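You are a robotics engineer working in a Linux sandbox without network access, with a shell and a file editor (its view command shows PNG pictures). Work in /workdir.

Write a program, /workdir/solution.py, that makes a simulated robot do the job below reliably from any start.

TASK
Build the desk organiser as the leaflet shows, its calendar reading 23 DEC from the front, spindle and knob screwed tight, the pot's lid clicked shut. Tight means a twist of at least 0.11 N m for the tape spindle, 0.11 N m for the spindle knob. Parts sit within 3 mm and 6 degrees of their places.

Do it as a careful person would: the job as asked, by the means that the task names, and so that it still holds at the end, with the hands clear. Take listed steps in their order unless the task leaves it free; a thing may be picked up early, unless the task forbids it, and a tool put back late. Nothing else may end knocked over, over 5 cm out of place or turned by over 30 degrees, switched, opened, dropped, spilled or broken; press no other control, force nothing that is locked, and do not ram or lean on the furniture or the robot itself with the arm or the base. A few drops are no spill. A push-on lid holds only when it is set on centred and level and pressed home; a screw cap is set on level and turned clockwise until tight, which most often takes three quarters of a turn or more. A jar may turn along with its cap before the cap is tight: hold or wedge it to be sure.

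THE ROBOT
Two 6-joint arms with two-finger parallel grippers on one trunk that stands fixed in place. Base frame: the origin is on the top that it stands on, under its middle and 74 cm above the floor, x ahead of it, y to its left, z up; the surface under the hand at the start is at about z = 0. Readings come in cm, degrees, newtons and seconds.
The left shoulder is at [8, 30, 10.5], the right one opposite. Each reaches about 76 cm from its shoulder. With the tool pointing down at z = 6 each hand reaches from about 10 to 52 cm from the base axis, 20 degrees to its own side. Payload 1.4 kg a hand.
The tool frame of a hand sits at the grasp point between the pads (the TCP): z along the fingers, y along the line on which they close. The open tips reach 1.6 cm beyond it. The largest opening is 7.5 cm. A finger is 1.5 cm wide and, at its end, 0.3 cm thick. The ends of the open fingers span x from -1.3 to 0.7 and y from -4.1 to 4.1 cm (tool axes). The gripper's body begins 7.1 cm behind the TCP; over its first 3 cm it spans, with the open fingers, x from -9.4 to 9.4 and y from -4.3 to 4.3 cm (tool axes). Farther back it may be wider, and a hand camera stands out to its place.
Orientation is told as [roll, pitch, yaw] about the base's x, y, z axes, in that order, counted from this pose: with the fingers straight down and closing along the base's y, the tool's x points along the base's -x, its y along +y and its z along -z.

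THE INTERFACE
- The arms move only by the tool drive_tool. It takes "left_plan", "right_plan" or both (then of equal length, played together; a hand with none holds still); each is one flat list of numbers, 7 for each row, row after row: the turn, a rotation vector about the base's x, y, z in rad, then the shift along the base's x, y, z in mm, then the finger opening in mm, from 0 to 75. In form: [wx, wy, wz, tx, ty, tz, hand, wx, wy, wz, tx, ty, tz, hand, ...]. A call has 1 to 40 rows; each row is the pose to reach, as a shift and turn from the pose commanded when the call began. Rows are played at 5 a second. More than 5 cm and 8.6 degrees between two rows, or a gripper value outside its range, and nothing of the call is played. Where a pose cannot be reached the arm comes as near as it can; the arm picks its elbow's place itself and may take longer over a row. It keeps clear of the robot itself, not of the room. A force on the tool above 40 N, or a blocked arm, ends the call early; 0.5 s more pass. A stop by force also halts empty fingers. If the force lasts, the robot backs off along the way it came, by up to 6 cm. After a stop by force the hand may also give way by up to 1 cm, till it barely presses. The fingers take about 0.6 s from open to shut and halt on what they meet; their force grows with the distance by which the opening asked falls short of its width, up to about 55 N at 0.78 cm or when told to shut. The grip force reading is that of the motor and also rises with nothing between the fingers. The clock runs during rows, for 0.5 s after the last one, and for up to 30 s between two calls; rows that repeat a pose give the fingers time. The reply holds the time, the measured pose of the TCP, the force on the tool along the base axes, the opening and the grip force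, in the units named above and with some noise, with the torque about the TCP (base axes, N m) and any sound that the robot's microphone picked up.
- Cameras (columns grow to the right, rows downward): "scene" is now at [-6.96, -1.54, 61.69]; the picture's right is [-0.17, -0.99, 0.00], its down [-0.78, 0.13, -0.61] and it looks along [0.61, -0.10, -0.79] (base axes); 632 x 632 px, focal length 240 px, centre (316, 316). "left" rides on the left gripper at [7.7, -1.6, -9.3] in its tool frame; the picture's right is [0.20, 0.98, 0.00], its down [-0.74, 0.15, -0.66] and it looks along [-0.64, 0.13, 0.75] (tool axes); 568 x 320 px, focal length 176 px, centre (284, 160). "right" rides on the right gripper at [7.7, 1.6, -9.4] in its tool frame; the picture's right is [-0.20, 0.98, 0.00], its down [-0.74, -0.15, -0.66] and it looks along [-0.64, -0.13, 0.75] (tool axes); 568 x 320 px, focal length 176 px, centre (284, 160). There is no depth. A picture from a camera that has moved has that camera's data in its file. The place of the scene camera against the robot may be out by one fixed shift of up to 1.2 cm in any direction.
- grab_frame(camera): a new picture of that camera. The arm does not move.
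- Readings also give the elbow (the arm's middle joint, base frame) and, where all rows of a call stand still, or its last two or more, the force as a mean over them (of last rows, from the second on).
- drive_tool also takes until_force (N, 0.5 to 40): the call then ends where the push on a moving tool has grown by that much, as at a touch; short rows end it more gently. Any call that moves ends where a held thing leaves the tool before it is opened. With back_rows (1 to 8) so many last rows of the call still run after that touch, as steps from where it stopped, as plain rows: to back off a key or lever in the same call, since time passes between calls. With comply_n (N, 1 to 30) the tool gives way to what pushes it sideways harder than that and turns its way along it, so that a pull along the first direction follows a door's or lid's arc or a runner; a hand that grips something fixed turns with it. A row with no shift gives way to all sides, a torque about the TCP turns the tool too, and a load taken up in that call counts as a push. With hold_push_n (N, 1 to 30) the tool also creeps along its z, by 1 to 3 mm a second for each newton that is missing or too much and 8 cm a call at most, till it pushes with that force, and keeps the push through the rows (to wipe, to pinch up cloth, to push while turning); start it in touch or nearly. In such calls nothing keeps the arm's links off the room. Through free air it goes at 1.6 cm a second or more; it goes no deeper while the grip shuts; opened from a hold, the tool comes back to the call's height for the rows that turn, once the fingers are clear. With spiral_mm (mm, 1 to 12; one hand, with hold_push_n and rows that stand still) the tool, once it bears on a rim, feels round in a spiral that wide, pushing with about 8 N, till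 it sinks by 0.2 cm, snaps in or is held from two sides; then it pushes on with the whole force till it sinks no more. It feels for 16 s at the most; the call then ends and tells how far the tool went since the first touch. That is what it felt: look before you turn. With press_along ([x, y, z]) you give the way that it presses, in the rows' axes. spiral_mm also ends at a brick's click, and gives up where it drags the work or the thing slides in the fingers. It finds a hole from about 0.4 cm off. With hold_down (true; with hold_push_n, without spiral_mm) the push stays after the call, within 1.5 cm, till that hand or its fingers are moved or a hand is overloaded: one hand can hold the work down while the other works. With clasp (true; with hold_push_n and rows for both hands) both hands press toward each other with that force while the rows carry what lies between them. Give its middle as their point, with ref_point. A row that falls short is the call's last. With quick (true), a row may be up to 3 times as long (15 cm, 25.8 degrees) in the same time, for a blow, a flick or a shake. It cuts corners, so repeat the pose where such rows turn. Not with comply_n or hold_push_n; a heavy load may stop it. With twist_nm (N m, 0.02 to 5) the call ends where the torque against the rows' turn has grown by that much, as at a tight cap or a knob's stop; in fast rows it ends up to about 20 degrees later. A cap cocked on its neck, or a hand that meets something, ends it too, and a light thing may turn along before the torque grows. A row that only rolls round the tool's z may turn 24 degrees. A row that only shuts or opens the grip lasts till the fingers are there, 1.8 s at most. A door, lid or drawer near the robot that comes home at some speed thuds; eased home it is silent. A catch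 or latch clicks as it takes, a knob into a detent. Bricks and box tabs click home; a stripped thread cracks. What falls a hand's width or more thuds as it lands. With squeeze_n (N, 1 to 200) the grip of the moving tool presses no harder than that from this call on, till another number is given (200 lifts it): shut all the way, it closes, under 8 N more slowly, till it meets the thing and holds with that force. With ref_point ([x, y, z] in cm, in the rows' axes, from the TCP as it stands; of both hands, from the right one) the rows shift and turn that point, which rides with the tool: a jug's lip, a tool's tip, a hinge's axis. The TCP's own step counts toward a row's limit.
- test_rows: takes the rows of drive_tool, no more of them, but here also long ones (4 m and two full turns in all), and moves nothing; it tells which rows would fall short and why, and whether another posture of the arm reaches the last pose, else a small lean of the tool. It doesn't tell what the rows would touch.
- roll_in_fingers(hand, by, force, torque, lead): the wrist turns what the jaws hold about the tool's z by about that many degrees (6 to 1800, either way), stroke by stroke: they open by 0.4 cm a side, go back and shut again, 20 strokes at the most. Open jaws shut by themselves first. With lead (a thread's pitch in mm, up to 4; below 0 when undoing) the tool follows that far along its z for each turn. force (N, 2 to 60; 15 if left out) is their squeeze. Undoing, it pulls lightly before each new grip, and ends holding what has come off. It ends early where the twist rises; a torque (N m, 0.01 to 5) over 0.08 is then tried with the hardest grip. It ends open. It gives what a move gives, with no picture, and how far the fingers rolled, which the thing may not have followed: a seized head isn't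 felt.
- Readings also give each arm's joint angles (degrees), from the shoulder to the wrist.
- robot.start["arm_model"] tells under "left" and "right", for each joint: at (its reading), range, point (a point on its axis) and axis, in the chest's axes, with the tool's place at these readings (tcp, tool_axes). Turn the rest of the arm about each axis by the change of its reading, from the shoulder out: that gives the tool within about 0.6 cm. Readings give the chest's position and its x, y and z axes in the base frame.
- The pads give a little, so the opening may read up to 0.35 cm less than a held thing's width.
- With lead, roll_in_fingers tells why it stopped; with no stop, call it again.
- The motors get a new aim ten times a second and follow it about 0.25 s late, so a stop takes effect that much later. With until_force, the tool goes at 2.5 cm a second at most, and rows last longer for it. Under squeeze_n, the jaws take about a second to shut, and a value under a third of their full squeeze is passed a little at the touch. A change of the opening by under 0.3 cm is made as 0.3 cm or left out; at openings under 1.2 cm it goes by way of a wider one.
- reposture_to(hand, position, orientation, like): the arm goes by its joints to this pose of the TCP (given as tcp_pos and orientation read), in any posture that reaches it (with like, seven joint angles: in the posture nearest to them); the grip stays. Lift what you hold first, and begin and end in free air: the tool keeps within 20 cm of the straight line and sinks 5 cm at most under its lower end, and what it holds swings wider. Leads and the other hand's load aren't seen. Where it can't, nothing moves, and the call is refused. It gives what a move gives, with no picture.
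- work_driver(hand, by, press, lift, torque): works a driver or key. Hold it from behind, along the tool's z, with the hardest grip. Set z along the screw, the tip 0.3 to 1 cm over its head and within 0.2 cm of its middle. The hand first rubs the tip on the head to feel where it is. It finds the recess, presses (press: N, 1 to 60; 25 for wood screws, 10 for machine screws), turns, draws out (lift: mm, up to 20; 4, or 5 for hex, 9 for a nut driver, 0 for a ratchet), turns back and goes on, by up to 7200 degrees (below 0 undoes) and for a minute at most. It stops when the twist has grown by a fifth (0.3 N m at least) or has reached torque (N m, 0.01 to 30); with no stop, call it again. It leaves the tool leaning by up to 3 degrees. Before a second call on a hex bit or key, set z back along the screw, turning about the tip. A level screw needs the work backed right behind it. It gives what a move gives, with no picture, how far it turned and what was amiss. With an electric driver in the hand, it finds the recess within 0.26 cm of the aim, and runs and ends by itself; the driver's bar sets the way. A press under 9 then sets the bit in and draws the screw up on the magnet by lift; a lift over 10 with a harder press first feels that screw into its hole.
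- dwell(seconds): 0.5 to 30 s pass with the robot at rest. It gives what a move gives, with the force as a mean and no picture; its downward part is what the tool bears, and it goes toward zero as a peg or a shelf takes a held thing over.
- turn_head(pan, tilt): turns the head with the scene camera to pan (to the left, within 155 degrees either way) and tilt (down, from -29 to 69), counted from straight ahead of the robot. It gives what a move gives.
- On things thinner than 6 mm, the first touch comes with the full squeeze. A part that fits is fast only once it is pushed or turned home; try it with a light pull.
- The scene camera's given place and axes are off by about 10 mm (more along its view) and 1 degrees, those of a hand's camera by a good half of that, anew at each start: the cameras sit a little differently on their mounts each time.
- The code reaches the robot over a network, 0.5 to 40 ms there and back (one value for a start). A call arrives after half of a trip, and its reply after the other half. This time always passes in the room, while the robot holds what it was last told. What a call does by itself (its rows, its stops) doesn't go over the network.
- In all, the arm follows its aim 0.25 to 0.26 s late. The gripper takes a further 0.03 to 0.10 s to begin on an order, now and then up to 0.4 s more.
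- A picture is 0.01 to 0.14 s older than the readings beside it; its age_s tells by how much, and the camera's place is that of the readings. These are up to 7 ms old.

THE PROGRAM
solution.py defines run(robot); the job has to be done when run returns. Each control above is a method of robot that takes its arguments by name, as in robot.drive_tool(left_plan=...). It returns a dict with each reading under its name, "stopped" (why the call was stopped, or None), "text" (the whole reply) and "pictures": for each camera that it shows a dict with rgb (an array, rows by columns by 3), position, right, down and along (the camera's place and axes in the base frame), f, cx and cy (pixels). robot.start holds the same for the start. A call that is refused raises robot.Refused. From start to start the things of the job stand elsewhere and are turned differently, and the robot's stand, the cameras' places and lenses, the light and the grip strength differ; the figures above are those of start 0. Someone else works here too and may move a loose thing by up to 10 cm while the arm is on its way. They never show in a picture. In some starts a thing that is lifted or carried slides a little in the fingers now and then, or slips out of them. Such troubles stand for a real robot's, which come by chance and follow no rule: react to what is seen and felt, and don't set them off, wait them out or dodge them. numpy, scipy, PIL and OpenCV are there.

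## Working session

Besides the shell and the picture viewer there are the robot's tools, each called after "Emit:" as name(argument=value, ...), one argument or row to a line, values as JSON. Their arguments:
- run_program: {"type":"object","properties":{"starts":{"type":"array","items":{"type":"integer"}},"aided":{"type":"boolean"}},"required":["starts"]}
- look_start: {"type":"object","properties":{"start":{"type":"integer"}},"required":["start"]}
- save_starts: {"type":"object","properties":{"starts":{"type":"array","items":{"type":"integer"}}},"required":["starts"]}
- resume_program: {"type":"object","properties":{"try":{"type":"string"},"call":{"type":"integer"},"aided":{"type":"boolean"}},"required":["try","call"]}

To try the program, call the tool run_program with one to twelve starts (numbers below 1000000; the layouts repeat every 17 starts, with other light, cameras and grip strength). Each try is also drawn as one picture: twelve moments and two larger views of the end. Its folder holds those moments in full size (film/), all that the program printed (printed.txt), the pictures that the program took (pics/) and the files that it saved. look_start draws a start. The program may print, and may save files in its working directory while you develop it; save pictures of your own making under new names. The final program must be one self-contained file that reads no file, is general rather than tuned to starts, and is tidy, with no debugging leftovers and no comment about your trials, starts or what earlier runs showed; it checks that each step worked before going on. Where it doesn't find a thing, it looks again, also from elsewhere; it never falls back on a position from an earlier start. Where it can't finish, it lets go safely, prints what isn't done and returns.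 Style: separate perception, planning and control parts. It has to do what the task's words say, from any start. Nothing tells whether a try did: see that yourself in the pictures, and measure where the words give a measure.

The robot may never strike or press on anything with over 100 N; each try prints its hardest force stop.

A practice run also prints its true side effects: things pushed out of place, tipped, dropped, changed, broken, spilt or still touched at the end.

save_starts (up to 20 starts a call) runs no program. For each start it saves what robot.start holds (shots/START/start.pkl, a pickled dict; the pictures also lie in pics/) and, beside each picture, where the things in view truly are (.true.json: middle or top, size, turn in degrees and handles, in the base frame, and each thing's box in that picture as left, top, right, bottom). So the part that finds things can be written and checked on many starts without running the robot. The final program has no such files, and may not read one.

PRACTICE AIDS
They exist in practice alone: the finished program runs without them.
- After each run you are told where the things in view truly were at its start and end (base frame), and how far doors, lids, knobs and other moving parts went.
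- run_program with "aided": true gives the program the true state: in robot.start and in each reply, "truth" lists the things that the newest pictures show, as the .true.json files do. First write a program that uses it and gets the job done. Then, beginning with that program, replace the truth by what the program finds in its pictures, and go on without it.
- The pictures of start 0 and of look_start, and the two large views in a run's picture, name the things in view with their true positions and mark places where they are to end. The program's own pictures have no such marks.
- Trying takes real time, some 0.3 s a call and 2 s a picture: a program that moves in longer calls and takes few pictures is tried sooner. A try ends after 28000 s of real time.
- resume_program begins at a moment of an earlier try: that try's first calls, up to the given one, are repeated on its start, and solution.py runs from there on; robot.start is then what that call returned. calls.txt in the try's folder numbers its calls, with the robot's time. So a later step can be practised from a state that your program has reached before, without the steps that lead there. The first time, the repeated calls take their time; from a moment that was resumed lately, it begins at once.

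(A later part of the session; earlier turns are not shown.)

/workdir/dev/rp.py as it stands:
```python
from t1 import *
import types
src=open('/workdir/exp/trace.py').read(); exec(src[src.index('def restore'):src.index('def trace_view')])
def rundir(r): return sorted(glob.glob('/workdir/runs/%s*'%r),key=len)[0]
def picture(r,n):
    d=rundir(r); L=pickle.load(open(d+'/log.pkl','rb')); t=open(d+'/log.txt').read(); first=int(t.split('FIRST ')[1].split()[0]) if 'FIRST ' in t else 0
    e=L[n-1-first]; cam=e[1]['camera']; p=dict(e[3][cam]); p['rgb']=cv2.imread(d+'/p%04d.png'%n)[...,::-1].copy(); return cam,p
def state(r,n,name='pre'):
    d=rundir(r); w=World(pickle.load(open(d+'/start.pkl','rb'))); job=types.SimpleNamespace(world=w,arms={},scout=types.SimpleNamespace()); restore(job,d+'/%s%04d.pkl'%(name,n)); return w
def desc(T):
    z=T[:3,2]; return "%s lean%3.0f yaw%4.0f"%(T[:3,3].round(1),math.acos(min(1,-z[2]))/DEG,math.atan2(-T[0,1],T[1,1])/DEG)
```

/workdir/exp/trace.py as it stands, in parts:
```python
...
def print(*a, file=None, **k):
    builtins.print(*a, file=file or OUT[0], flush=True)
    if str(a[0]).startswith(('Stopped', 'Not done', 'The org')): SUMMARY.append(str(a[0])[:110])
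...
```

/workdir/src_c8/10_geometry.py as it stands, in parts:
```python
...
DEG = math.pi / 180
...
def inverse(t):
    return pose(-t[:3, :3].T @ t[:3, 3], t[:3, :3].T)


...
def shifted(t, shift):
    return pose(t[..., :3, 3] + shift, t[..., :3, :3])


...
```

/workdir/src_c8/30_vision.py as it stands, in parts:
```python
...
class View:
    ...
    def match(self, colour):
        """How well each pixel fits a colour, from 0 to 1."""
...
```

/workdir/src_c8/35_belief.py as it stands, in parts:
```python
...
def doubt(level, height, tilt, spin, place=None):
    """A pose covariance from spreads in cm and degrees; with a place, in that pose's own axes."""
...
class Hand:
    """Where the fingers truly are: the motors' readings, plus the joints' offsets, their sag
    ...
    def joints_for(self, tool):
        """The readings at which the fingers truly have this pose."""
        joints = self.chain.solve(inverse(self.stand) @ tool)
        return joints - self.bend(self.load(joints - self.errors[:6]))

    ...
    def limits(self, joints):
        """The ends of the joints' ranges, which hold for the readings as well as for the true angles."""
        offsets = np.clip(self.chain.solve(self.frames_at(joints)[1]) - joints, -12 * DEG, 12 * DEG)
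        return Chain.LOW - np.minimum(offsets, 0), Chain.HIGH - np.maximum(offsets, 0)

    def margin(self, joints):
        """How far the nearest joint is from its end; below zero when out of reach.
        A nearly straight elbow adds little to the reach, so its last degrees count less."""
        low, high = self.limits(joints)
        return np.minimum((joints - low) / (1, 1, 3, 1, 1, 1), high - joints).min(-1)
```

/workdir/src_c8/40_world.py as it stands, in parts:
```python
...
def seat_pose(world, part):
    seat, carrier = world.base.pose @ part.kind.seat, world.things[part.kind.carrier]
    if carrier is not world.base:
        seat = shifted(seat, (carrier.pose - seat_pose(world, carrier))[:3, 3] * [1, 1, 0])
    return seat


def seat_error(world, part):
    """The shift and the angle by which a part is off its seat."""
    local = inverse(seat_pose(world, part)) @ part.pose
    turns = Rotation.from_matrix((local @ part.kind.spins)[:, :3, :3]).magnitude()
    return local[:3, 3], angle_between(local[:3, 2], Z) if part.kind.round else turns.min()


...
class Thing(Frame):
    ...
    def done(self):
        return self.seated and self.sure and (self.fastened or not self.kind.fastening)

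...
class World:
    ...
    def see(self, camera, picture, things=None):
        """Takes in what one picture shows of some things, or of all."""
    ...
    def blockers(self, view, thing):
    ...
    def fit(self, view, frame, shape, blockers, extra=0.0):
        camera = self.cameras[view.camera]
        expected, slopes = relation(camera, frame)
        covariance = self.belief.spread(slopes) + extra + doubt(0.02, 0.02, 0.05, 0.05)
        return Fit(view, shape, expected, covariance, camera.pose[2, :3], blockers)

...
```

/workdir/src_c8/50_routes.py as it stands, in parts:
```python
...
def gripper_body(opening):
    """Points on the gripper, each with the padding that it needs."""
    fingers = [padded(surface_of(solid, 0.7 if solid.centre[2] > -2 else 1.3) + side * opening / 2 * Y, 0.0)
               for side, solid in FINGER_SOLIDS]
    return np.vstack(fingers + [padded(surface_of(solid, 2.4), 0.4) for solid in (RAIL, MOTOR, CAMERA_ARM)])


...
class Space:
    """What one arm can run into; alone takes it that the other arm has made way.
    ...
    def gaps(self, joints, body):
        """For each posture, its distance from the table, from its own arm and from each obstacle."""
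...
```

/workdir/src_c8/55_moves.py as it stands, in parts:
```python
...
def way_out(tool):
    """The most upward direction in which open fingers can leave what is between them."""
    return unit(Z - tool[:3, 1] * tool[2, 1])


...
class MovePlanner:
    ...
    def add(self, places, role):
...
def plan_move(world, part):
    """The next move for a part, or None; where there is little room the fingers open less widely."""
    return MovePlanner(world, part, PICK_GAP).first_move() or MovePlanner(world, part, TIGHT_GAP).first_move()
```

```bash
cd /workdir; sed -n '/^MOVE call 423/,/^MOVE call 448/p' runs/028_start123/log.txt | cut -c1-200; echo; sed -n '/look 482 right/,/look 520/p' runs/028_start120/log.txt | cut -c1-900; cat dev/g6.py; cat dev/ov.py
```

```text
MOVE call 423 cpu 48 teal cup right [ 20.7 -55.7   8.2] lean1 yaw-100 -> [ 32.1 -17.3   8.7] lean0 yaw131 seat
  look 425 right 
  pick teal cup seen True [ 0.01  0.   -0.  ] [ 0.01 -0.   -0.  ]
  settle [ 0.03 -0.09 -0.1 ] [ 0.11 -0.11  0.37]
  settle [ 0.05  0.08 -0.06] [0.22 0.14 0.11]
  gripped 4.71 4.8
  grasped None
  LAG 428 [-0.04  0.09 -0.44] [-0.13 -0.54  0.09] margin 15.7
  merits [0.5  0.43 0.37 0.28 0.18 0.27 0.25 0.23]
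  look 431 right 
  held True True [ 0.   -0.03 -0.06  0.37 -0.3   0.  ] [ 0.72 -0.04  2.89]
  lead [1. 0. 0.]
  look 433 right 
  held True True [ 0.01 -0.04 -0.07  0.38 -0.35 -0.  ] [0.32 0.08 1.41]
  settle [-0.07 -0.01 -0.06] [ 0.3  -0.16 -0.04]
  probe 0.47 [0.32 0.02 0.18]
  slid [ 0.1  -0.01  0.  ]
  probe 0.3 [-0.01 -0.04 -0.03]
  look 438 right 
  held True True [ 0.   -0.05 -0.07  0.29 -0.32 -0.  ] [ 0.02 -0.01 -0.02]
  down True [ 0.02 -0.01 -0.02]
  look 440 right 
  released True [-0.    0.   -0.01] 0.11
  view pot [ 24.78 -25.49   3.32] right
  look 442 right 
  view pot [ 24.83 -25.46   3.33] right
  look 444 right 
  view pot [ 24.87 -25.44   3.3 ] right
  look 446 right 
  view pot [ 24.88 -25.44   3.3 ] right
  look 448 right 
MOVE call 448 cpu 55 pot right [ 24.8 -25.5   4.5] lean5 yaw52 -> [ 24.9 -25.4   4.1] lean8 yaw-89 seat

  look 482 right 
  released True [ 0.04 -0.03 -0.01] 0.28
  view pot [ 23.76 -24.24   3.26] right
  look 484 right pot?
  view pot [ 23.88 -24.21   3.32] right
  look 486 right pot?
  view pot [ 23.89 -24.21   3.32] right
  look 488 right 
  view pot [ 23.83 -24.21   3.31] right
  look 490 right pot?
  view pot [ 23.83 -24.21   3.31] right
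  look 492 right pot?
  view pot [ 23.82 -24.15   3.37] right
  look 494 right 
MOVE call 494 cpu 53 pot right [ 23.8 -24.2   4.5] lean2 yaw-92 -> [ 23.8 -24.2   4.2] lean0 yaw-92 seat
  look 496 right 
  pick pot seen True [ 0.02 -0.12 -0.28] [-0.39 -0.26 -0.01]
  settle [ 0.05  0.09 -0.27] [0.11 0.63 0.43]
  settle [-0.    0.06 -0.08] [-0.15  0.16 -0.1 ]
  gripped 4.23 4.4
  grasped None
  merits [0. 0. 0. 0. 0. 0. 0. 0.]
  look 501 right 
  held False True [0. 0. 0. 0. 0. 0.] [-0.06 -0.13  2.63]
  lead [0. 0. 0.]
  look 503 right 
  held False True [0. 0. 0. 0. 0. 0.] [ 0.01 -0.08  1.2 ]
  settle [ 0.08  0.02 -0.15] [-0.06  0.47 -0.36]
  settle [-0.02  0.    0.01] [ 0.07  0.01 -0.35]
  probe 0.29 [-0.05  0.05  0.5 ]
  rubbed [-0.12  0.11  0.24]
  probe 0.3 [-0.17  0.08  0.2 ]
  look 509 right 
  held False True [0. 0. 0. 0. 0. 0.] [-0.23 -0.01  0.23]
  down True [-0.23 -0.01  0.2 ]
  look 512 right 
  released False [-0.  0.  0.] 0.0
  view lid [ 23.78 -24.08   5.41] right
  look 515 right pot?
  view pot [ 23.77 -24.22   2.95] right
  look 517 right pot?
  view pot [ 23.77 -24.22   2.95] right
  look 519 right pot?
  view pot [ 23.77 -24.22   2.95] right
  look 521 right pot?
  look 523 scene pot:missing:illegible
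  view pot [ 32.  -21.    2.5] right
  look 525 right pot?:illegible
  view pot [35.98 43.37  2.2 ] left
  look 528 left pot:missing:illegible
  view pot [ 29.  -15.    2.5] left
  look 530 left pot?:illegible
  look 532 scene pot:missing:illegible
  view pot [ 32.  -30.    2.5] right
  look 534 right pot:missing:illegible
  view pot [32.  -9.   2.5] left
  look 537 left pot?:illegible
  view pot [ 17.72 -57.41   1.55] right
  look 540 right pot:missing:illegible
  look 542 scene pot:missing:illegible
  view pot [ 23.  -15.    2.5] left
  look 544 left pot:missing:illegible
  view pot [ 38.  -18.    2.5] right
  look 547 right pot:missing:illegible
  view pot [  8.  -30.    2.5] None
  look 549 scene pot:missing:illegible
  view pot [38.  -9.   2.5] right
  look 551 right pot:missing:illegible
  view pot [23.  -9.   2.5] right
  look 553 right pot:missing:illegible
  view pot [ 11.  -39.    2.5] None
  look 555 scene pot:missing:illegible
  view pot [ 32.  -24.    2.5] right
  look 557 right pot:missing:illegible
  view pot [ 56.  -21.    2.5] right
  look 559 right pot:missing:illegible
  view pot [ 26.  -18.    2.5] right
  look 561 right pot:missing:illegible
  look 563 scene pot:missing:illegible
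  view pot [ 29.  -30.    2.5] right
  look 565 right pot:missing:illegible
  view pot [ 11.  -45.    2.5] right
  look 567 right pot:missing:illegible
  view pot [ 32.  -15.    2.5] right
  look 569 right pot:missing:illegible
  look 571 scene pot:missing:illegible
  view pot [ 56.  -12.    2.5] right
  LAG 572 [0.06 0.31 0.33] [ 0.03  0.51 -0.32] margin 4.5
  look 573 right pot:missing:illegible
  view pot [ 56.  -30.    2.5] right
  look 575 right pot:missing:illegible
  SETBACK the pot was not found
  view pot [29.  -9.   2.5] right
  look 577 right pot:missing:illegible
  view pot [ 11.  -33.    2.5] None
  view pot [ 32.  -24.    2.5] right
  look 579 right pot:missing:illegible
  look 581 scene pot:missing:illegible
  view pot [ 29.  -27.    2.5] right
  look 583 right pot:missing:illegible
  view pot [ 26.  -15.    2.5] right
  look 585 right pot:missing:illegible
  view pot [11.  36.   2.5] None
  look 587 scene pot:missing:illegible
  view pot [56.  -3.   2.5] left
  look 589 left pot:missing:illegible
  view pot [ 29.  -15.    2.5] left
  look 591 left pot:missing:illegible
  view pot [ 26.  -12.    2.5] left
  look 593 left pot?:illegible
  look 595 scene pot:missing:illegible
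  view pot [ 11.  -30.    2.5] None
  view pot [ 32.  -27.    2.5] right
  look 597 right pot?:illegible
  view pot [26.15 -1.89  4.36] left
  look 600 left pot?:illegible
  look 602 scene pot:missing:illegible
  view pot [ 32.  -21.    2.5] right
  look 604 right pot:missing:illegible
  view pot [ 26.  -30.    2.5] right
  look 606 right pot:missing:illegible
  view pot [11.  42.   2.5] left
  look 609 left pot:missing:illegible
  look 611 scene pot:missing:illegible
  view pot [ 32.  -15.    2.5] left
  look 613 left pot:missing:illegible
  view pot [ 11.  -36.    2.5] None
  view pot [ 29.  -15.    2.5] left
  look 615 left pot:missing:illegible
  look 617 scene pot:missing:illegible
  view pot [ 29.  -27.    2.5] right
  look 619 right pot:missing:illegible
  view pot [ 32.  -12.    2.5] right
  look 621 right pot:missing:illegible
  view pot [ 29.  -24.    2.5] right
  look 623 right pot:missing:illegible
  look 625 scene pot:missing:illegible
  view pot [11.  30.   2.5] None
  view pot [ 26.  -12.    2.5] left
  look 627 left pot:missing:illegible
  view pot [ 53.  -21.    2.5] right
  LAG 629 [0.16 0.35 0.4 ] [ 0.34  0.44 -0.3 ] margin 5.0
  look 630 right pot:missing:illegible
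  look 632 scene pot:missing:illegible
  SETBACK the pot was not found
  view pot [ 11.  -30.    2.5] None
  view pot [ 29.  -27.    2.5] right
  look 634 right pot?:illegible
  view pot [25.25  1.53  2.2 ] right
  look 636 right pot:missing:illegible
  look 638 scene pot:missing:illegible
  view pot [ 32.  -21.    2.5] right
  look 640 right pot:missing:illegible
  view pot [56.   0.   2.5] right
  look 642 right pot:missing:illegible
  view pot [ 14.  -42.    2.5] right
  look 644 right pot:missing:illegible
  look 646 scene pot:missing:illegible
  view pot [32.  -9.   2.5] left
  look 648 left pot:missing:illegible
  view pot [ 29.  -27.    2.5] right
  look 651 right pot:missing:illegible
  view pot [ 29.  -21.    2.5] right
  look 653 right pot?:illegible
  look 655 scene pot:missing:illegible
  view pot [ 26.  -27.    2.5] right
  look 657 right pot:missing:illegible
  view pot [ 53.  -15.    2.5] right
  look 659 right pot:missing:illegible
  view pot [ 11.  -33.    2.5] None
  look 661 scene pot:missing:illegible
  view pot [ 29.  -15.    2.5] left
  look 663 left pot:missing:illegible
  view pot [ 53.  -27.    2.5] right
  look 666 right pot:missing:illegible
  view pot [ 32.  -27.    2.5] right
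  look 668 right pot:illegible
  view pot [ 26.98 -62.14   1.96] right
  look 670 right pot:missing:illegible
  view pot [ 17.  -60.    2.5] right
  look 672 right pot:missing:illegible
  view pot [ 17.  -48.    2.5] right
  look 674 right pot:missing:illegible
  look 676 scene pot:missing:illegible
  view pot [ 11.  -39.    2.5] None
  view pot [ 20.  -69.    2.5] right
  look 678 right pot:missing:illegible
  view pot [ 41.  -60.    2.5] right
  look 680 right pot:missing:illegible
  look 682 scene pot:missing:illegible
  view pot [ 14.  -54.    2.5] right
  look 684 right pot:missing:illegible
  view pot [ 35.  -54.    2.5] right
  look 686 right pot:missing:illegible
  view pot [ 26.  -30.    2.5] right
  look 688 right pot:missing:illegible
  look 690 scene pot:missing:illegible
  SETBACK the pot was not found
  view pot [ 23.  -51.    2.5] right
  look 692 right pot:missing:illegible
  view pot [ 32.  -24.    2.5] right
  look 694 right pot:missing:illegible
  view pot [ 11.  -33.    2.5] None
  look 696 scene pot:missing:illegible
  view pot [ 14.  -51.    2.5] right
  look 698 right pot:missing:illegible
  view pot [11.  39.   2.5] None
  view pot [ 29.  -18.    2.5] right
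  look 700 right pot:missing:illegible
  look 702 scene pot:missing:illegible
  view pot [ 53.  -27.    2.5] right
  look 704 right pot:missing:illegible
  view pot [ 32.  -66.    2.5] right
  look 706 right pot:missing:illegible
  view pot [53.  -9.   2.5] right
  look 708 right pot:missing:illegible
  look 710 scene pot:missing:illegible
  view pot [35.  -9.   2.5] left
  look 712 left pot?:illegible
  view pot [ 17.97 -58.65   1.61] right
  look 715 right pot:missing:illegible
  view pot [ 32.  -30.    2.5] right
  look 717 right pot:missing:illegible
  look 719 scene pot:missing:illegible
  view pot [ 53.  -18.    2.5] right
  look 721 right pot:missing:illegible
  view pot [ 32.  -63.    2.5] right
  look 723 right pot:missing:illegible
  view pot [53.   0.   2.5] left
  look 726 left pot?:illegible
  look 728 scene pot:missing:illegible
  view pot [ 14.  -60.    2.5] right
  look 730 right pot:missing:illegible
  view pot [11.  33.   2.5] None
  view pot [ 26.  -60.    2.5] right
  look 732 right pot:missing:illegible
  look 734 scene pot:missing:illegible
  view pot [ 53.  -33.    2.5] right
  look 736 right pot?:illegible
  view pot [ 34.58 -63.66   1.54] right
  look 738 right pot:missing:illegible
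  view pot [ 11.  -45.    2.5] right
  look 740 right pot:missing:illegible
  look 742 scene pot:missing:illegible
  view pot [14.  42.   2.5] left
  look 744 left pot:missing:illegible
  view pot [ 23.  -54.    2.5] right
  look 747 right pot:missing:illegible
  view pot [  8.  -30.    2.5] None
  look 749 scene pot:missing:illegible
  SETBACK the pot was not found
  view pot [ 23.  -66.    2.5] right
  look 751 right pot:missing:illegible
  view pot [ 26.  -54.    2.5] right
  look 753 right pot:missing:illegible
  view pot [ 14.  -42.    2.5] right
  look 755 right pot:missing:illegible
  look 757 scene pot:missing:illegible
  view pot [ 26.  -15.    2.5] right
  look 759 right pot:missing:illegible
  view pot [ 17.  -63.    2.5] right
  look 761 right pot:missing:illegible
  view pot [32.  -3.   2.5] left
  look 764 left pot:missing:illegible
  look 766 scene pot:missing:illegible
  view pot [ 29.  -66.    2.5] right
  look 768 right pot:missing:illegible
  view pot [ 32.  -54.    2.5] right
  look 770 right pot:missing:illegible
  view pot [ 8.  30.   2.5] None
  look 772 scene pot:missing:illegible
  view pot [ 14.  -60.    2.5] right
  look 774 right pot:missing:illegible
  view pot [ 29.  -30.    2.5] right
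  look 776 right pot:illegible
  view pot [ 32.77 -62.74   1.7 ] right
  look 778 right pot:missing:illegible
  look 780 scene pot:missing:illegible
  view pot [ 23.  -63.    2.5] right
  look 782 right pot:missing:illegible
  view pot [ 17.  -51.    2.5] right
  look 784 right pot:missing:illegible
  view pot [ 26.  -51.    2.5] right
  look 786 right pot:missing:illegible
  look 788 scene pot:missing:illegible
  view pot [ 26.  -69.    2.5] right
  look 790 right pot:missing:illegible
  view pot [ 29.  -30.    2.5] right
  look 792 right pot:missing:illegible
  view pot [ 17.  -66.    2.5] right
  look 794 right pot:missing:illegible
  look 796 scene pot:missing:illegible
  view pot [ 44.  -63.    2.5] right
  look 798 right pot:missing:illegible
  view pot [ 11.  -36.    2.5] None
  view pot [ 53.  -30.    2.5] right
  LAG 799 [-0.09  0.28 -0.37] [-0.33 -0.17 -0.25] margin 6.4
  look 800 right pot?:illegible
  look 802 scene pot:missing:illegible
  view pot [ 29.  -21.    2.5] right
  look 804 right pot:missing:illegible
  view pot [14.  39.   2.5] left
  look 807 left pot:missing:illegible
  view pot [ 23.  -66.    2.5] right
  look 810 right pot:missing:illegible
  look 812 scene pot:missing:illegible
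  SETBACK the pot was not found
  view pot [ 38.  -66.    2.5] right
  look 814 right pot:missing:illegible
  view pot [ 20.  -57.    2.5] right
  look 816 right pot:missing:illegible
  view pot [ 53.  -15.    2.5] right
  look 818 right pot:missing:illegible
  look 820 scene pot:missing:illegible
  view pot [ 35.  -12.    2.5] left
  LAG 821 [-0.3  -0.25  0.25] [0.12 0.02 0.53] margin 7.1
  look 822 left pot:missing:illegible
  view pot [53.  -3.   2.5] left
  look 824 left pot?:illegible
  view pot [ 20.13 -52.78   2.53] right
  look 827 right pot:missing:illegible
  look 829 scene pot:missing:illegible
  view pot [ 23.  -30.    2.5] right
  look 831 right pot:missing:illegible
  view pot [11.  33.   2.5] None
  view pot [ 53.  -24.    2.5] right
  look 833 right pot:missing:illegible
  look 835 scene pot:missing:illegible
  view pot [ 32.  -63.    2.5] right
  look 837 right pot:missing:illegible
  view pot [ 20.  -63.    2.5] right
  look 839 right pot:missing:illegible
  view pot [ 26.  -21.    2.5] right
  look 841 right pot?:illegible
  look 843 scene pot:missing:illegible
  view pot [  8.  -30.    2.5] None
  view pot [ 14.  -57.    2.5] right
  look 845 right pot:missing:illegible
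  view pot [ 8.  42.   2.5] left
  look 848 left pot:missing:illegible
  look 850 scene pot:missing:illegible
  view pot [ 29.  -63.    2.5] right
  look 852 right pot:missing:illegible
  view pot [ 44.  -57.    2.5] right
  LAG 853 [0.39 0.17 0.15] [-0.1   0.42 -1.18] margin 5.0
  look 854 right pot:missing:illegible
  view pot [ 26.  -15.    2.5] right
  look 856 right pot:missing:illegible
  look 858 scene pot:missing:illegible
  view pot [53.  -6.   2.5] right
  look 860 right pot:missing:illegible
  view pot [ 44.  -51.    2.5] right
  look 862 right pot:missing:illegible
  view pot [53.   3.   2.5] left
  look 865 left pot?:illegible
  look 867 scene pot:missing:illegible
  view pot [ 35.  -27.    2.5] right
  look 869 right pot:missing:illegible
  view pot [ 29.  -66.    2.5] right
  look 871 right pot:missing:illegible
  view pot [ 14.  -45.    2.5] right
  look 873 right pot:missing:illegible
  look 875 scene pot:missing:illegible
  SETBACK the pot was not found
  view pot [32.  -3.   2.5] left
  look 877 left pot?:illegible
  view pot [ 24.24 -61.07   3.  ] right
  look 880 right pot:missing:illegible
  view pot [ 44.  -63.    2.5] right
  look 882 right pot:missing:illegible
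  look 884 scene pot:missing:illegible
  view pot [ 20.  -66.    2.5] right
  look 886 right pot:missing:illegible
  view pot [ 38.  -54.    2.5] right
  look 888 right pot:missing:illegible
  view pot [ 8.  27.   2.5] None
  look 890 scene pot:missing:illegible
  view pot [ 44.  -51.    2.5] right
  look 892 right pot:missing:illegible
  view pot [ 14.  -45.    2.5] right
  look 894 right pot:missing:illegible
  view pot [ 35.  -66.    2.5] right
  look 896 right pot:missing:illegible
  look 898 scene pot:missing:illegible
  view pot [ 17.  -63.    2.5] right
  look 900 right pot:missing:illegible
  view pot [ 11.  -39.    2.5] None
  view pot [ 14.  -60.    2.5] right
  look 902 right pot:missing:illegible
  look 904 scene pot:missing:illegible
  view pot [ 29.  -66.    2.5] right
  look 906 right pot:missing:illegible
  view pot [ 53.  -30.    2.5] right
  look 908 right pot:missing:illegible
  view pot [ 44.  -66.    2.5] right
  look 910 right pot:missing:illegible
  look 912 scene pot:missing:illegible
  view pot [ 29.  -27.    2.5] right
  look 914 right pot:missing:illegible
  view pot [ 35.  -57.    2.5] right
  look 916 right pot:missing:illegible
  view pot [ 29.  -63.    2.5] right
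  look 918 right pot:missing:illegible
  look 920 scene pot:missing:illegible
  view pot [ 17.  -63.    2.5] right
  look 922 right pot:missing:illegible
  view pot [ 32.  -18.    2.5] right
  look 924 right pot:missing:illegible
  view pot [17.  42.   2.5] left
  look 927 left pot:missing:illegible
  look 929 scene pot:missing:illegible
  view pot [ 53.  -18.    2.5] right
  look 931 right pot:missing:illegible
  view pot [ 23.  -66.    2.5] right
  look 933 right pot:missing:illegible
  view pot [ 41.  -63.    2.5] right
  look 935 right pot:missing:illegible
  look 937 scene pot:missing:illegible
  SETBACK the pot was not found
  view pot [ 26.  -30.    2.5] right
  look 939 right pot:missing:illegible
  view pot [ 41.  -66.    2.5] right
  look 941 right pot:missing:illegible
  view pot [ 26.  -57.    2.5] right
  look 943 right pot:missing:illegible
  look 945 scene pot:missing:illegible
  view pot [ 17.  -57.    2.5] right
  look 947 right pot:missing:illegible
  view pot [ 32.  -66.    2.5] right
  look 949 right pot:missing:illegible
  view pot [11.  36.   2.5] None
  look 951 scene pot:missing:illegible
  view pot [ 11.  -39.    2.5] None
  view pot [ 29.  -12.    2.5] left
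  look 953 left pot:missing:illegible
  view pot [ 26.  -63.    2.5] right
  look 956 right pot:missing:illegible
  look 958 scene pot:missing:illegible
  view pot [ 44.  -63.    2.5] right
  look 960 right pot:missing:illegible
  view pot [ 53.  -27.    2.5] right
  look 962 right pot?:illegible
  view pot [ 50.77 -71.92   2.2 ] right
  look 964 right pot:missing:illegible
  look 966 scene pot:missing:illegible
  view pot [53.  -9.   2.5] right
  look 968 right pot:missing:illegible
  view pot [ 23.  -66.    2.5] right
  look 970 right pot:missing:illegible
  view pot [ 14.  -51.    2.5] right
  look 972 right pot:missing:illegible
  look 974 scene pot:missing:illegible
  view pot [ 32.  -27.    2.5] right
  look 976 right pot:missing:illegible
  view pot [ 29.  -63.    2.5] right
  look 978 right pot:missing:illegible
  view pot [ 11.  -33.    2.5] None
  look 980 scene pot:missing:illegible
  view pot [ 17.  -60.    2.5] right
  look 982 right pot:missing:illegible
  view pot [ 35.  -57.    2.5] right
  look 984 right pot:missing:illegible
  view pot [ 32.  -66.    2.5] right
  look 986 right pot:missing:illegible
  look 988 scene pot:missing:illegible
  view pot [ 14.  -45.    2.5] right
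  look 990 right pot:missing:illegible
  view pot [ 29.  -21.    2.5] right
  look 992 right pot:missing:illegible
  view pot [ 23.  -66.    2.5] right
  look 994 right pot:missing:illegible
  look 996 scene pot:missing:illegible
  SETBACK the pot was not found
  view pot [ 41.  -63.    2.5] right
  look 998 right pot:missing:illegible
  view pot [ 41.  -54.    2.5] right
  look 1000 right pot:missing:illegible
  view pot [32.  -6.   2.5] right
  look 1002 right pot?:illegible
  look 1004 scene pot:missing:illegible
  view pot [ 23.  -63.    2.5] right
  look 1006 right pot:missing:illegible
  view pot [ 26.  -30.    2.5] right
  look 1008 right pot:missing:illegible
  view pot [ 17.  -57.    2.5] right
  look 1010 right pot:missing:illegible
  look 1012 scene pot:missing:illegible
  view pot [ 14.  -42.    2.5] right
  look 1014 right pot:missing:illegible
  view pot [53.   0.   2.5] right
  look 1016 right pot:missing:illegible
  view pot [ 32.  -66.    2.5] right
  look 1018 right pot:missing:illegible
  look 1020 scene pot:missing:illegible
  view pot [ 53.  -30.    2.5] right
  look 1022 right pot:missing:illegible
  view pot [11.  33.   2.5] None
  view pot [ 23.  -66.    2.5] right
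  look 1024 right pot:missing:illegible
  look 1026 scene pot:missing:illegible
  view pot [ 17.  -63.    2.5] right
  look 1028 right pot:missing:illegible
  view pot [ 53.  -18.    2.5] right
  look 1030 right pot:missing:illegible
  view pot [ 35.  -63.    2.5] right
  look 1032 right pot:missing:illegible
  look 1034 scene pot:missing:illegible
  view pot [ 11.  -33.    2.5] None
  view pot [ 26.  -57.    2.5] right
  look 1036 right pot:missing:illegible
  view pot [ 32.  -27.    2.5] right
  look 1038 right pot:missing:illegible
  look 1040 scene pot:missing:illegible
  view pot [ 26.  -66.    2.5] right
  look 1042 right pot:missing:illegible
  view pot [ 38.  -66.    2.5] right
  look 1044 right pot:missing:illegible
  view pot [ 38.  -54.    2.5] right
  look 1046 right pot:missing:illegible
  look 1048 scene pot:missing:illegible
  view pot [ 11.  -39.    2.5] None
  view pot [ 26.  -63.    2.5] right
  look 1050 right pot:missing:illegible
  view pot [ 32.  -18.    2.5] right
  look 1052 right pot:missing:illegible
  look 1054 scene pot:missing:illegible
  SETBACK the pot was not found
  view pot [14.  39.   2.5] left
  look 1056 left pot:missing:illegible
  view pot [ 41.  -63.    2.5] right
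  look 1059 right pot:missing:illegible
  view pot [ 32.  -57.    2.5] right
  look 1061 right pot:missing:illegible
  look 1063 scene pot:missing:illegible
  view pot [ 17.  -63.    2.5] right
  LAG 1064 [-0.43 -0.18  0.12] [-0.31 -0.67 -0.89] margin 16.9
  look 1065 right pot:missing:illegible
  view pot [ 14.  -51.    2.5] right
  look 1067 right pot:missing:illegible
  view pot [  8.  -30.    2.5] None
  look 1069 scene pot:missing:illegible
  view pot [ 53.  -12.    2.5] right
  look 1071 right pot:missing:illegible
  view pot [ 32.  -12.    2.5] right
  look 1073 right pot?:illegible
  view pot [ 37.59 -12.71   2.17] right
  look 1075 right pot:missing:illegible
  look 1077 scene pot:missing:illegible
  view pot [ 26.  -66.    2.5] right
  look 1079 right pot:missing:illegible
  view pot [ 29.  -30.    2.5] right
  look 1081 right pot:missing:illegible
  view pot [ 44.  -57.    2.5] right
  look 1083 right pot:missing:illegible
  look 1085 scene pot:missing:illegible
  view pot [ 53.  -27.    2.5] right
  look 1087 right pot:missing:illegible
  view pot [ 14.  -45.    2.5] right
  look 1089 right pot:missing:illegible
  view pot [ 29.  -66.    2.5] right
  look 1091 right pot:missing:illegible
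  look 1093 scene pot:missing:illegible
  view pot [11.  33.   2.5] None
  view pot [ 20.  -66.    2.5] right
  look 1095 right pot:missing:illegible
  view pot [ 26.  -30.    2.5] right
  look 1097 right pot:missing:illegible
  look 1099 scene pot:missing:illegible
  view pot [ 41.  -63.    2.5] right
  look 1101 right pot:missing:illegible
  view pot [ 26.  -66.    2.5] right
  look 1103 right pot:missing:illegible
  view pot [ 11.  -42.    2.5] right
  look 1105 right pot:missing:illegible
  look 1107 scene pot:missing:illegible
  view pot [ 29.  -66.    2.5] right
  look 1109 right pot:missing:illegible
  view pot [ 41.  -54.    2.5] right
  look 1111 right pot:missing:illegible
  view pot [ 26.  -18.    2.5] right
  look 1113 right pot:missing:illegible
  look 1115 scene pot:missing:illegible
  SETBACK the pot was not found
Stopped: the pot could not be fitted (the pot was not found).
Not done: pot, lid.
calls 1115 cpu 202.00387904200002 {'drive_tool': 4223, 'grab_frame': 406}
from rp import *
np.set_printoptions(precision=2,suppress=True,linewidth=200)
run=sys.argv[1]; name=sys.argv[2]
for n in map(int,sys.argv[3:]):
    w=state(run,n); cam,p=picture(run,n); t=w.things[name]; v=View(cam,p,w.whites[cam]); h=w.hands[cam]; h.follow(camera_reading(p)@inverse(w.mounts[cam]))
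    b=w.blockers(v,t); _,sl=relation(w.cameras[cam],t); sd=np.sqrt(np.diag(w.belief.spread(sl)))/[1,1,1,DEG,DEG,DEG]
    f=w.fit(v,t,t.shape,b); g=w.fit(v,t,t.shape,b,doubt(.5,.4,7,0))
    print(n,t.pose[:3,3],t.pose[:3,2],'sd',sd,'q %.2f len %.0f'%(f.quality,f.length),f.step/[1,1,1,DEG,DEG,DEG],'wide q %.2f'%g.quality,g.step/[1,1,1,DEG,DEG,DEG],'age',p.get('age_s'))
    if n==int(sys.argv[3]):
        k=6; a=cv2.resize(p['rgb'],None,fx=k,fy=k,interpolation=cv2.INTER_CUBIC); P=v.project(apply(g.place,g.probe.local))
        for (x,y),ok in zip(P,g.agrees): cv2.circle(a,(int((x+.5)*k),int((y+.5)*k)),2,(0,255,0) if ok else (255,0,0),-1)
        lo=np.maximum(P.min(0)*k-60,0).astype(int); hi=(P.max(0)*k+60).astype(int); cv2.imwrite('../v/a.png',a[lo[1]:hi[1],lo[0]:hi[0],::-1])
import sys,cv2,numpy as np,glob
# ov.py RUN calls... [c=crop] : sheet of overlay pictures
run=sorted(glob.glob('/workdir/runs/%s*'%sys.argv[1]),key=len)[0]; ims=[]; crop=False
for a in sys.argv[2:]:
    if a=='c': crop=True; continue
    if a=='f': crop=False; continue
    im=cv2.imread(run+'/o%04d.jpg'%int(a))
    if im is None: print('no',a); continue
    if im.shape[0]>700: im=cv2.resize(im[380:948,200:1210],(1136,640))
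    im=im[130:550,360:780] if crop else im
    im=cv2.resize(im,None,fx=1.2 if crop else .8,fy=1.2 if crop else .8,interpolation=cv2.INTER_AREA); cv2.putText(im,a,(5,20),0,.7,(0,255,255),2); ims.append(im)
rows=[[]]
for im in ims:
    if sum(x.shape[1] for x in rows[-1])+im.shape[1]>2030: rows.append([])
    rows[-1].append(im)
rows=[np.hstack([np.pad(x,((0,512-x.shape[0]),(0,0),(0,0))) for x in r]) for r in rows]; W=max(r.shape[1] for r in rows)
cv2.imwrite('/workdir/v/a.png',np.vstack([np.pad(r,((0,0),(0,W-r.shape[1]),(0,0))) for r in rows]))
```

```bash
cd /workdir/dev; export OMP_NUM_THREADS=1; cat > g9.py <<'EOF'
from rp import *
# g9.py RUN part from to: the part's seat error and fits over the pictures of a run
np.set_printoptions(precision=2,suppress=True,linewidth=200)
run,name,a,b=sys.argv[1],sys.argv[2],int(sys.argv[3]),int(sys.argv[4])
for f in sorted(glob.glob(rundir(run)+'/pre*.pkl')):
    n=int(f[-8:-4])
    if not a<=n<=b: continue
    w=state(run,n); cam,p=picture(run,n); t=w.things[name]; e=seat_error(w,t)[0]
    v=w.see(cam,p,[w.base]); bl=w.blockers(v,t); f=w.fit(v,t,t.shape,bl); g=w.fit(v,t,t.shape,bl,doubt(.5,.4,7,0))
    print(n,cam[0],'seated'*t.seated,e,'q %.2f len %.0f share %.2f'%(f.quality,f.length,f.share),f.step[:3],'wide q %.2f sh %.2f'%(g.quality,g.share),g.step[:3])
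EOF
python3 g9.py 028_start123 pot 407 448; python3 g9.py 028_start120 pot 407 494
```

```text
407 r seated [ 0. -0. -0.] q 0.96 len 290 share 0.80 [-0.05 -0.   -0.03] wide q 0.94 sh 0.80 [-0.06 -0.03 -0.09]
409 r seated [-0.    0.02 -0.02] q 0.00 len 0 share 0.00 [0. 0. 0.] wide q 0.00 sh 0.00 [0. 0. 0.]
414 r seated [-0.    0.02 -0.02] q 0.84 len 148 share 0.46 [-0.01  0.04  0.03] wide q 0.86 sh 0.47 [-0.03  0.06  0.12]
416 r seated [ 0.02  0.02 -0.  ] q 0.51 len 125 share 0.36 [-0.    0.01  0.01] wide q 0.68 sh 0.36 [0.05 0.05 0.08]
418 r seated [ 0.02  0.02 -0.  ] q 0.87 len 23 share 0.11 [0.01 0.01 0.  ] wide q 1.00 sh 0.13 [-0.01  0.03  0.03]
423 r seated [ 0.02  0.02 -0.  ] q 0.87 len 99 share 0.34 [ 0.03  0.   -0.01] wide q 0.98 sh 0.40 [0.08 0.   0.25]
425 r seated [ 0.02  0.01 -0.01] q 0.00 len 0 share 0.00 [0. 0. 0.] wide q 0.00 sh 0.00 [0. 0. 0.]
431 r seated [ 0.02  0.01 -0.01] q 0.59 len 153 share 0.44 [ 0.05 -0.01  0.06] wide q 0.62 sh 0.73 [ 0.24 -0.08  0.53]
433 r seated [ 0.02  0.01 -0.01] q 0.80 len 124 share 0.34 [ 0.06 -0.01  0.08] wide q 0.81 sh 0.51 [ 0.06 -0.04  0.4 ]
438 r seated [ 0.02  0.01 -0.01] q 0.85 len 126 share 0.33 [ 0.05 -0.    0.08] wide q 0.66 sh 0.51 [ 0.19 -0.05  0.27]
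440 r seated [ 0.02  0.01 -0.01] q 0.76 len 96 share 0.34 [0.04 0.   0.05] wide q 0.81 sh 0.58 [ 0.09 -0.01  0.39]
442 r  [-0.01 -0.08  0.37] q 0.88 len 170 share 0.53 [-0.06 -0.03  0.02] wide q 0.78 sh 0.58 [-0.18 -0.09 -0.11]
444 r  [-0.04 -0.03  0.38] q 0.91 len 180 share 0.56 [-0.04 -0.02 -0.03] wide q 0.75 sh 0.65 [-0.04 -0.03 -0.03]
446 r  [-0.06  0.01  0.35] q 0.53 len 181 share 0.58 [0.06 0.03 0.03] wide q 0.67 sh 0.95 [ 0.21 -0.08  0.27]
448 r  [-0.06  0.01  0.35] q 0.56 len 191 share 0.75 [0.04 0.01 0.04] wide q 0.74 sh 0.61 [0.1  0.05 0.07]
407 r seated [-0.    0.01 -0.  ] q 0.64 len 41 share 0.15 [ 0.01 -0.01 -0.  ] wide q 0.85 sh 0.13 [ 0.03 -0.    0.  ]
412 r seated [-0.    0.01 -0.  ] q 0.74 len 114 share 0.39 [-0.02 -0.01  0.01] wide q 0.66 sh 0.83 [ 0.   -0.    0.43]
414 r seated [-0.    0.02 -0.  ] q 0.00 len 0 share 0.00 [0. 0. 0.] wide q 0.00 sh 0.00 [0. 0. 0.]
420 r seated [-0.    0.02 -0.  ] q 0.92 len 71 share 0.35 [-0.02  0.01  0.04] wide q 0.97 sh 0.36 [-0.1   0.07 -0.04]
422 r seated [0.   0.02 0.  ] q 0.00 len 0 share 0.00 [0. 0. 0.] wide q 0.00 sh 0.00 [0. 0. 0.]
426 r seated [0.   0.02 0.  ] q 0.00 len 0 share 0.00 [0. 0. 0.] wide q 0.00 sh 0.00 [0. 0. 0.]
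428 r seated [0.   0.02 0.  ] q 0.00 len 0 share 0.00 [0. 0. 0.] wide q 0.00 sh 0.00 [0. 0. 0.]
433 r seated [0.   0.02 0.  ] q 0.54 len 168 share 0.36 [-0.03  0.    0.03] wide q 0.65 sh 0.43 [ 0.01 -0.13 -0.21]
435 r seated [0.   0.02 0.  ] q 0.58 len 172 share 0.38 [-0.02  0.    0.02] wide q 0.66 sh 0.42 [ 0.02 -0.15 -0.23]
441 r seated [0.   0.02 0.01] q 0.66 len 161 share 0.39 [ 0.01 -0.01 -0.02] wide q 0.78 sh 0.31 [ 0.01 -0.03 -0.19]
443 r seated [0.   0.02 0.01] q 0.55 len 138 share 0.28 [-0.01  0.01  0.03] wide q 0.46 sh 0.13 [ 0.04  0.11 -0.18]
445 r seated [0.   0.02 0.01] q 0.95 len 25 share 0.16 [-0. -0.  0.] wide q 1.00 sh 0.14 [-0.02 -0.04  0.06]
452 r seated [0.   0.02 0.01] q 0.81 len 104 share 0.36 [ 0.01 -0.    0.01] wide q 0.80 sh 0.51 [ 0.01 -0.04  0.35]
454 r seated [0.01 0.01 0.02] q 0.78 len 112 share 0.35 [-0.    0.04  0.02] wide q 0.58 sh 0.67 [-0.03 -0.01  0.41]
460 r seated [0.01 0.01 0.02] q 0.88 len 117 share 0.33 [ 0.01 -0.01  0.01] wide q 0.82 sh 0.56 [-0.02 -0.1   0.37]
462 r seated [0.01 0.01 0.03] q 0.83 len 96 share 0.35 [ 0.01 -0.01  0.  ] wide q 0.63 sh 0.58 [ 0.03 -0.01  0.28]
464 r seated [0.01 0.01 0.03] q 0.78 len 81 share 0.32 [ 0.02 -0.02  0.04] wide q 0.60 sh 0.63 [ 0.18 -0.26  0.37]
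472 r seated [0.01 0.01 0.04] q 0.67 len 101 share 0.32 [-0.01  0.03  0.  ] wide q 1.00 sh 0.32 [ 0.02 -0.    0.22]
474 r seated [ 0.04 -0.04  0.23] q 0.95 len 116 share 0.34 [ 0.01 -0.01  0.04] wide q 0.97 sh 0.32 [-0.01 -0.04  0.11]
480 r seated [ 0.03 -0.04  0.26] q 0.53 len 196 share 0.46 [-0.03  0.01  0.04] wide q 0.37 sh 0.61 [-0.07 -0.32  0.44]
482 r seated [ 0.03 -0.04  0.27] q 1.00 len 110 share 0.32 [-0.02  0.02  0.04] wide q 0.50 sh 0.61 [-0.08 -0.2   0.58]
484 r  [ 0.04 -0.02  0.3 ] q 0.82 len 120 share 0.42 [-0.13 -0.05  0.08] wide q 0.85 sh 0.36 [-0.24 -0.06 -0.03]
486 r  [0.   0.1  0.37] q 0.62 len 262 share 0.78 [ 0.08 -0.01  0.1 ] wide q 0.80 sh 0.52 [ 0.08 -0.04  0.  ]
488 r  [-0.    0.1   0.37] q 0.74 len 159 share 0.51 [0.02 0.   0.01] wide q 0.89 sh 0.54 [ 0.05  0.03 -0.01]
490 r  [0.01 0.04 0.36] q 0.69 len 193 share 0.62 [-0.01 -0.    0.04] wide q 0.67 sh 0.64 [-0.01 -0.01  0.05]
492 r  [0.01 0.04 0.36] q 0.79 len 108 share 0.38 [ 0.03 -0.05  0.06] wide q 0.69 sh 0.40 [ 0.05 -0.01  0.12]
494 r  [-0.05  0.02  0.42] q 0.63 len 161 share 0.59 [-0.    0.01 -0.01] wide q 0.82 sh 0.51 [-0.03  0.02 -0.03]
```

```bash
cd /workdir
cat > dev/undone.py <<'EOF'
import glob,re,sys,os
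for d in sorted(sum((glob.glob('/workdir/runs/%s*'%p) for p in sys.argv[1:]),[])):
    if not os.path.exists(d+'/log.txt'): continue
    cur=None; done=set(); out=[]; last=''
    for l in open(d+'/log.txt'):
        m=re.match(r'MOVE call (\d+) cpu \d+ (.*?) (left|right) .* (seat|spot)$',l)
        if m:
            if m[2] in done: out.append('MOVE '+m[2]+'@'+m[1]); done.discard(m[2])
            cur=m[2] if m[4]=='seat' else None
        m=re.match(r'  look (\d+)',l)
        if m: last=m[1]
        if 'SETBACK' in l: cur=None
        if (l.startswith('  released') or l.startswith('  screwed')) and cur:
            done.add(cur)
            if ' False ' in l: out.append('unseen '+cur+'@'+last)
        m=re.match(r'  view (.*?) \[',l)
        if m and m[1] in done and not any(m[1] in o for o in out): out.append('view '+m[1]+'@'+last)
    if out: print(d[14:],out)
EOF
python3 dev/undone.py 014 016 020 022 023 026 028
```

```text
014_start17 ['view teal divider@589']
014_start21 ['view teal cube@584']
014_start26 ['view green roll@583']
016_start29 ['unseen pink roll@103']
016_start31 ['unseen spindle@125']
020_start44 ['unseen teal divider@202']
020_start48 ['unseen teal cup@462', 'view pot@548', 'MOVE pot@554']
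020_start54 ['unseen spindle@82']
023_start37 ['unseen teal cube@375', 'MOVE teal cube@384']
023_start98 ['unseen pink roll@114', 'unseen orange cup@490']
023_start99 ['unseen teal divider@267', 'MOVE teal divider@323']
028_start120 ['view pot@482', 'MOVE pot@494', 'unseen pot@512', 'view lid@512']
028_start123 ['view pot@440', 'MOVE pot@448', 'unseen pot@481', 'view lid@544']
```

```bash
cd /workdir/dev; export OMP_NUM_THREADS=1; cat > d9.py <<'EOF'
from rp import *
np.set_printoptions(precision=1,suppress=True,linewidth=200)
w=state('028_start137',229); cam,p=picture('028_start137',229); w.see(cam,p); t=w.things['orange divider']
h=t.holder; grasp=inverse(t.local); S=Space(w,'left',t,True)
for spin in t.kind.spins:
    place=seat_pose(w,t)@spin; tool=place@grasp
    j=h.joints_for(shifted(tool,np.linspace(0,3.25,6)[:,None]*way_out(tool))); print(desc(tool),h.margin(j)/DEG,(j[-1]/DEG),np.array(h.limits(j[-1]))/DEG, S.gaps(j,gripper_body(.8)).min())
print(plan_move(w,t))
EOF
python3 d9.py; cd ..; python3 dev/ov.py 028_start137 229 232 241 255 >/dev/null
```

```text
[29.9 -6.9  8.4] lean  5 yaw  89 [-26.6 -26.6 -26.6 -26.6 -26.6 -26.6] [ -54.8   34.6   61.1   89.8   -2.7 -143.1] [[-120.   -60.    33.2  -86.2  -69.9 -116.5]
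 [ 120.    99.5  160.    87.5   70.   117. ]] 1.163538915931852
[29.8 -7.5  8.4] lean  5 yaw -91 [ 4.6  2.8  0.9 -1.2 -3.5 -6.6] [-59.7  50.9  32.7  93.6   2.6  31.9] [[-120.   -60.    35.7  -87.   -69.8 -116.5]
 [ 119.9   98.2  160.    87.    70.   117. ]] 1.1735265641262398
None
```

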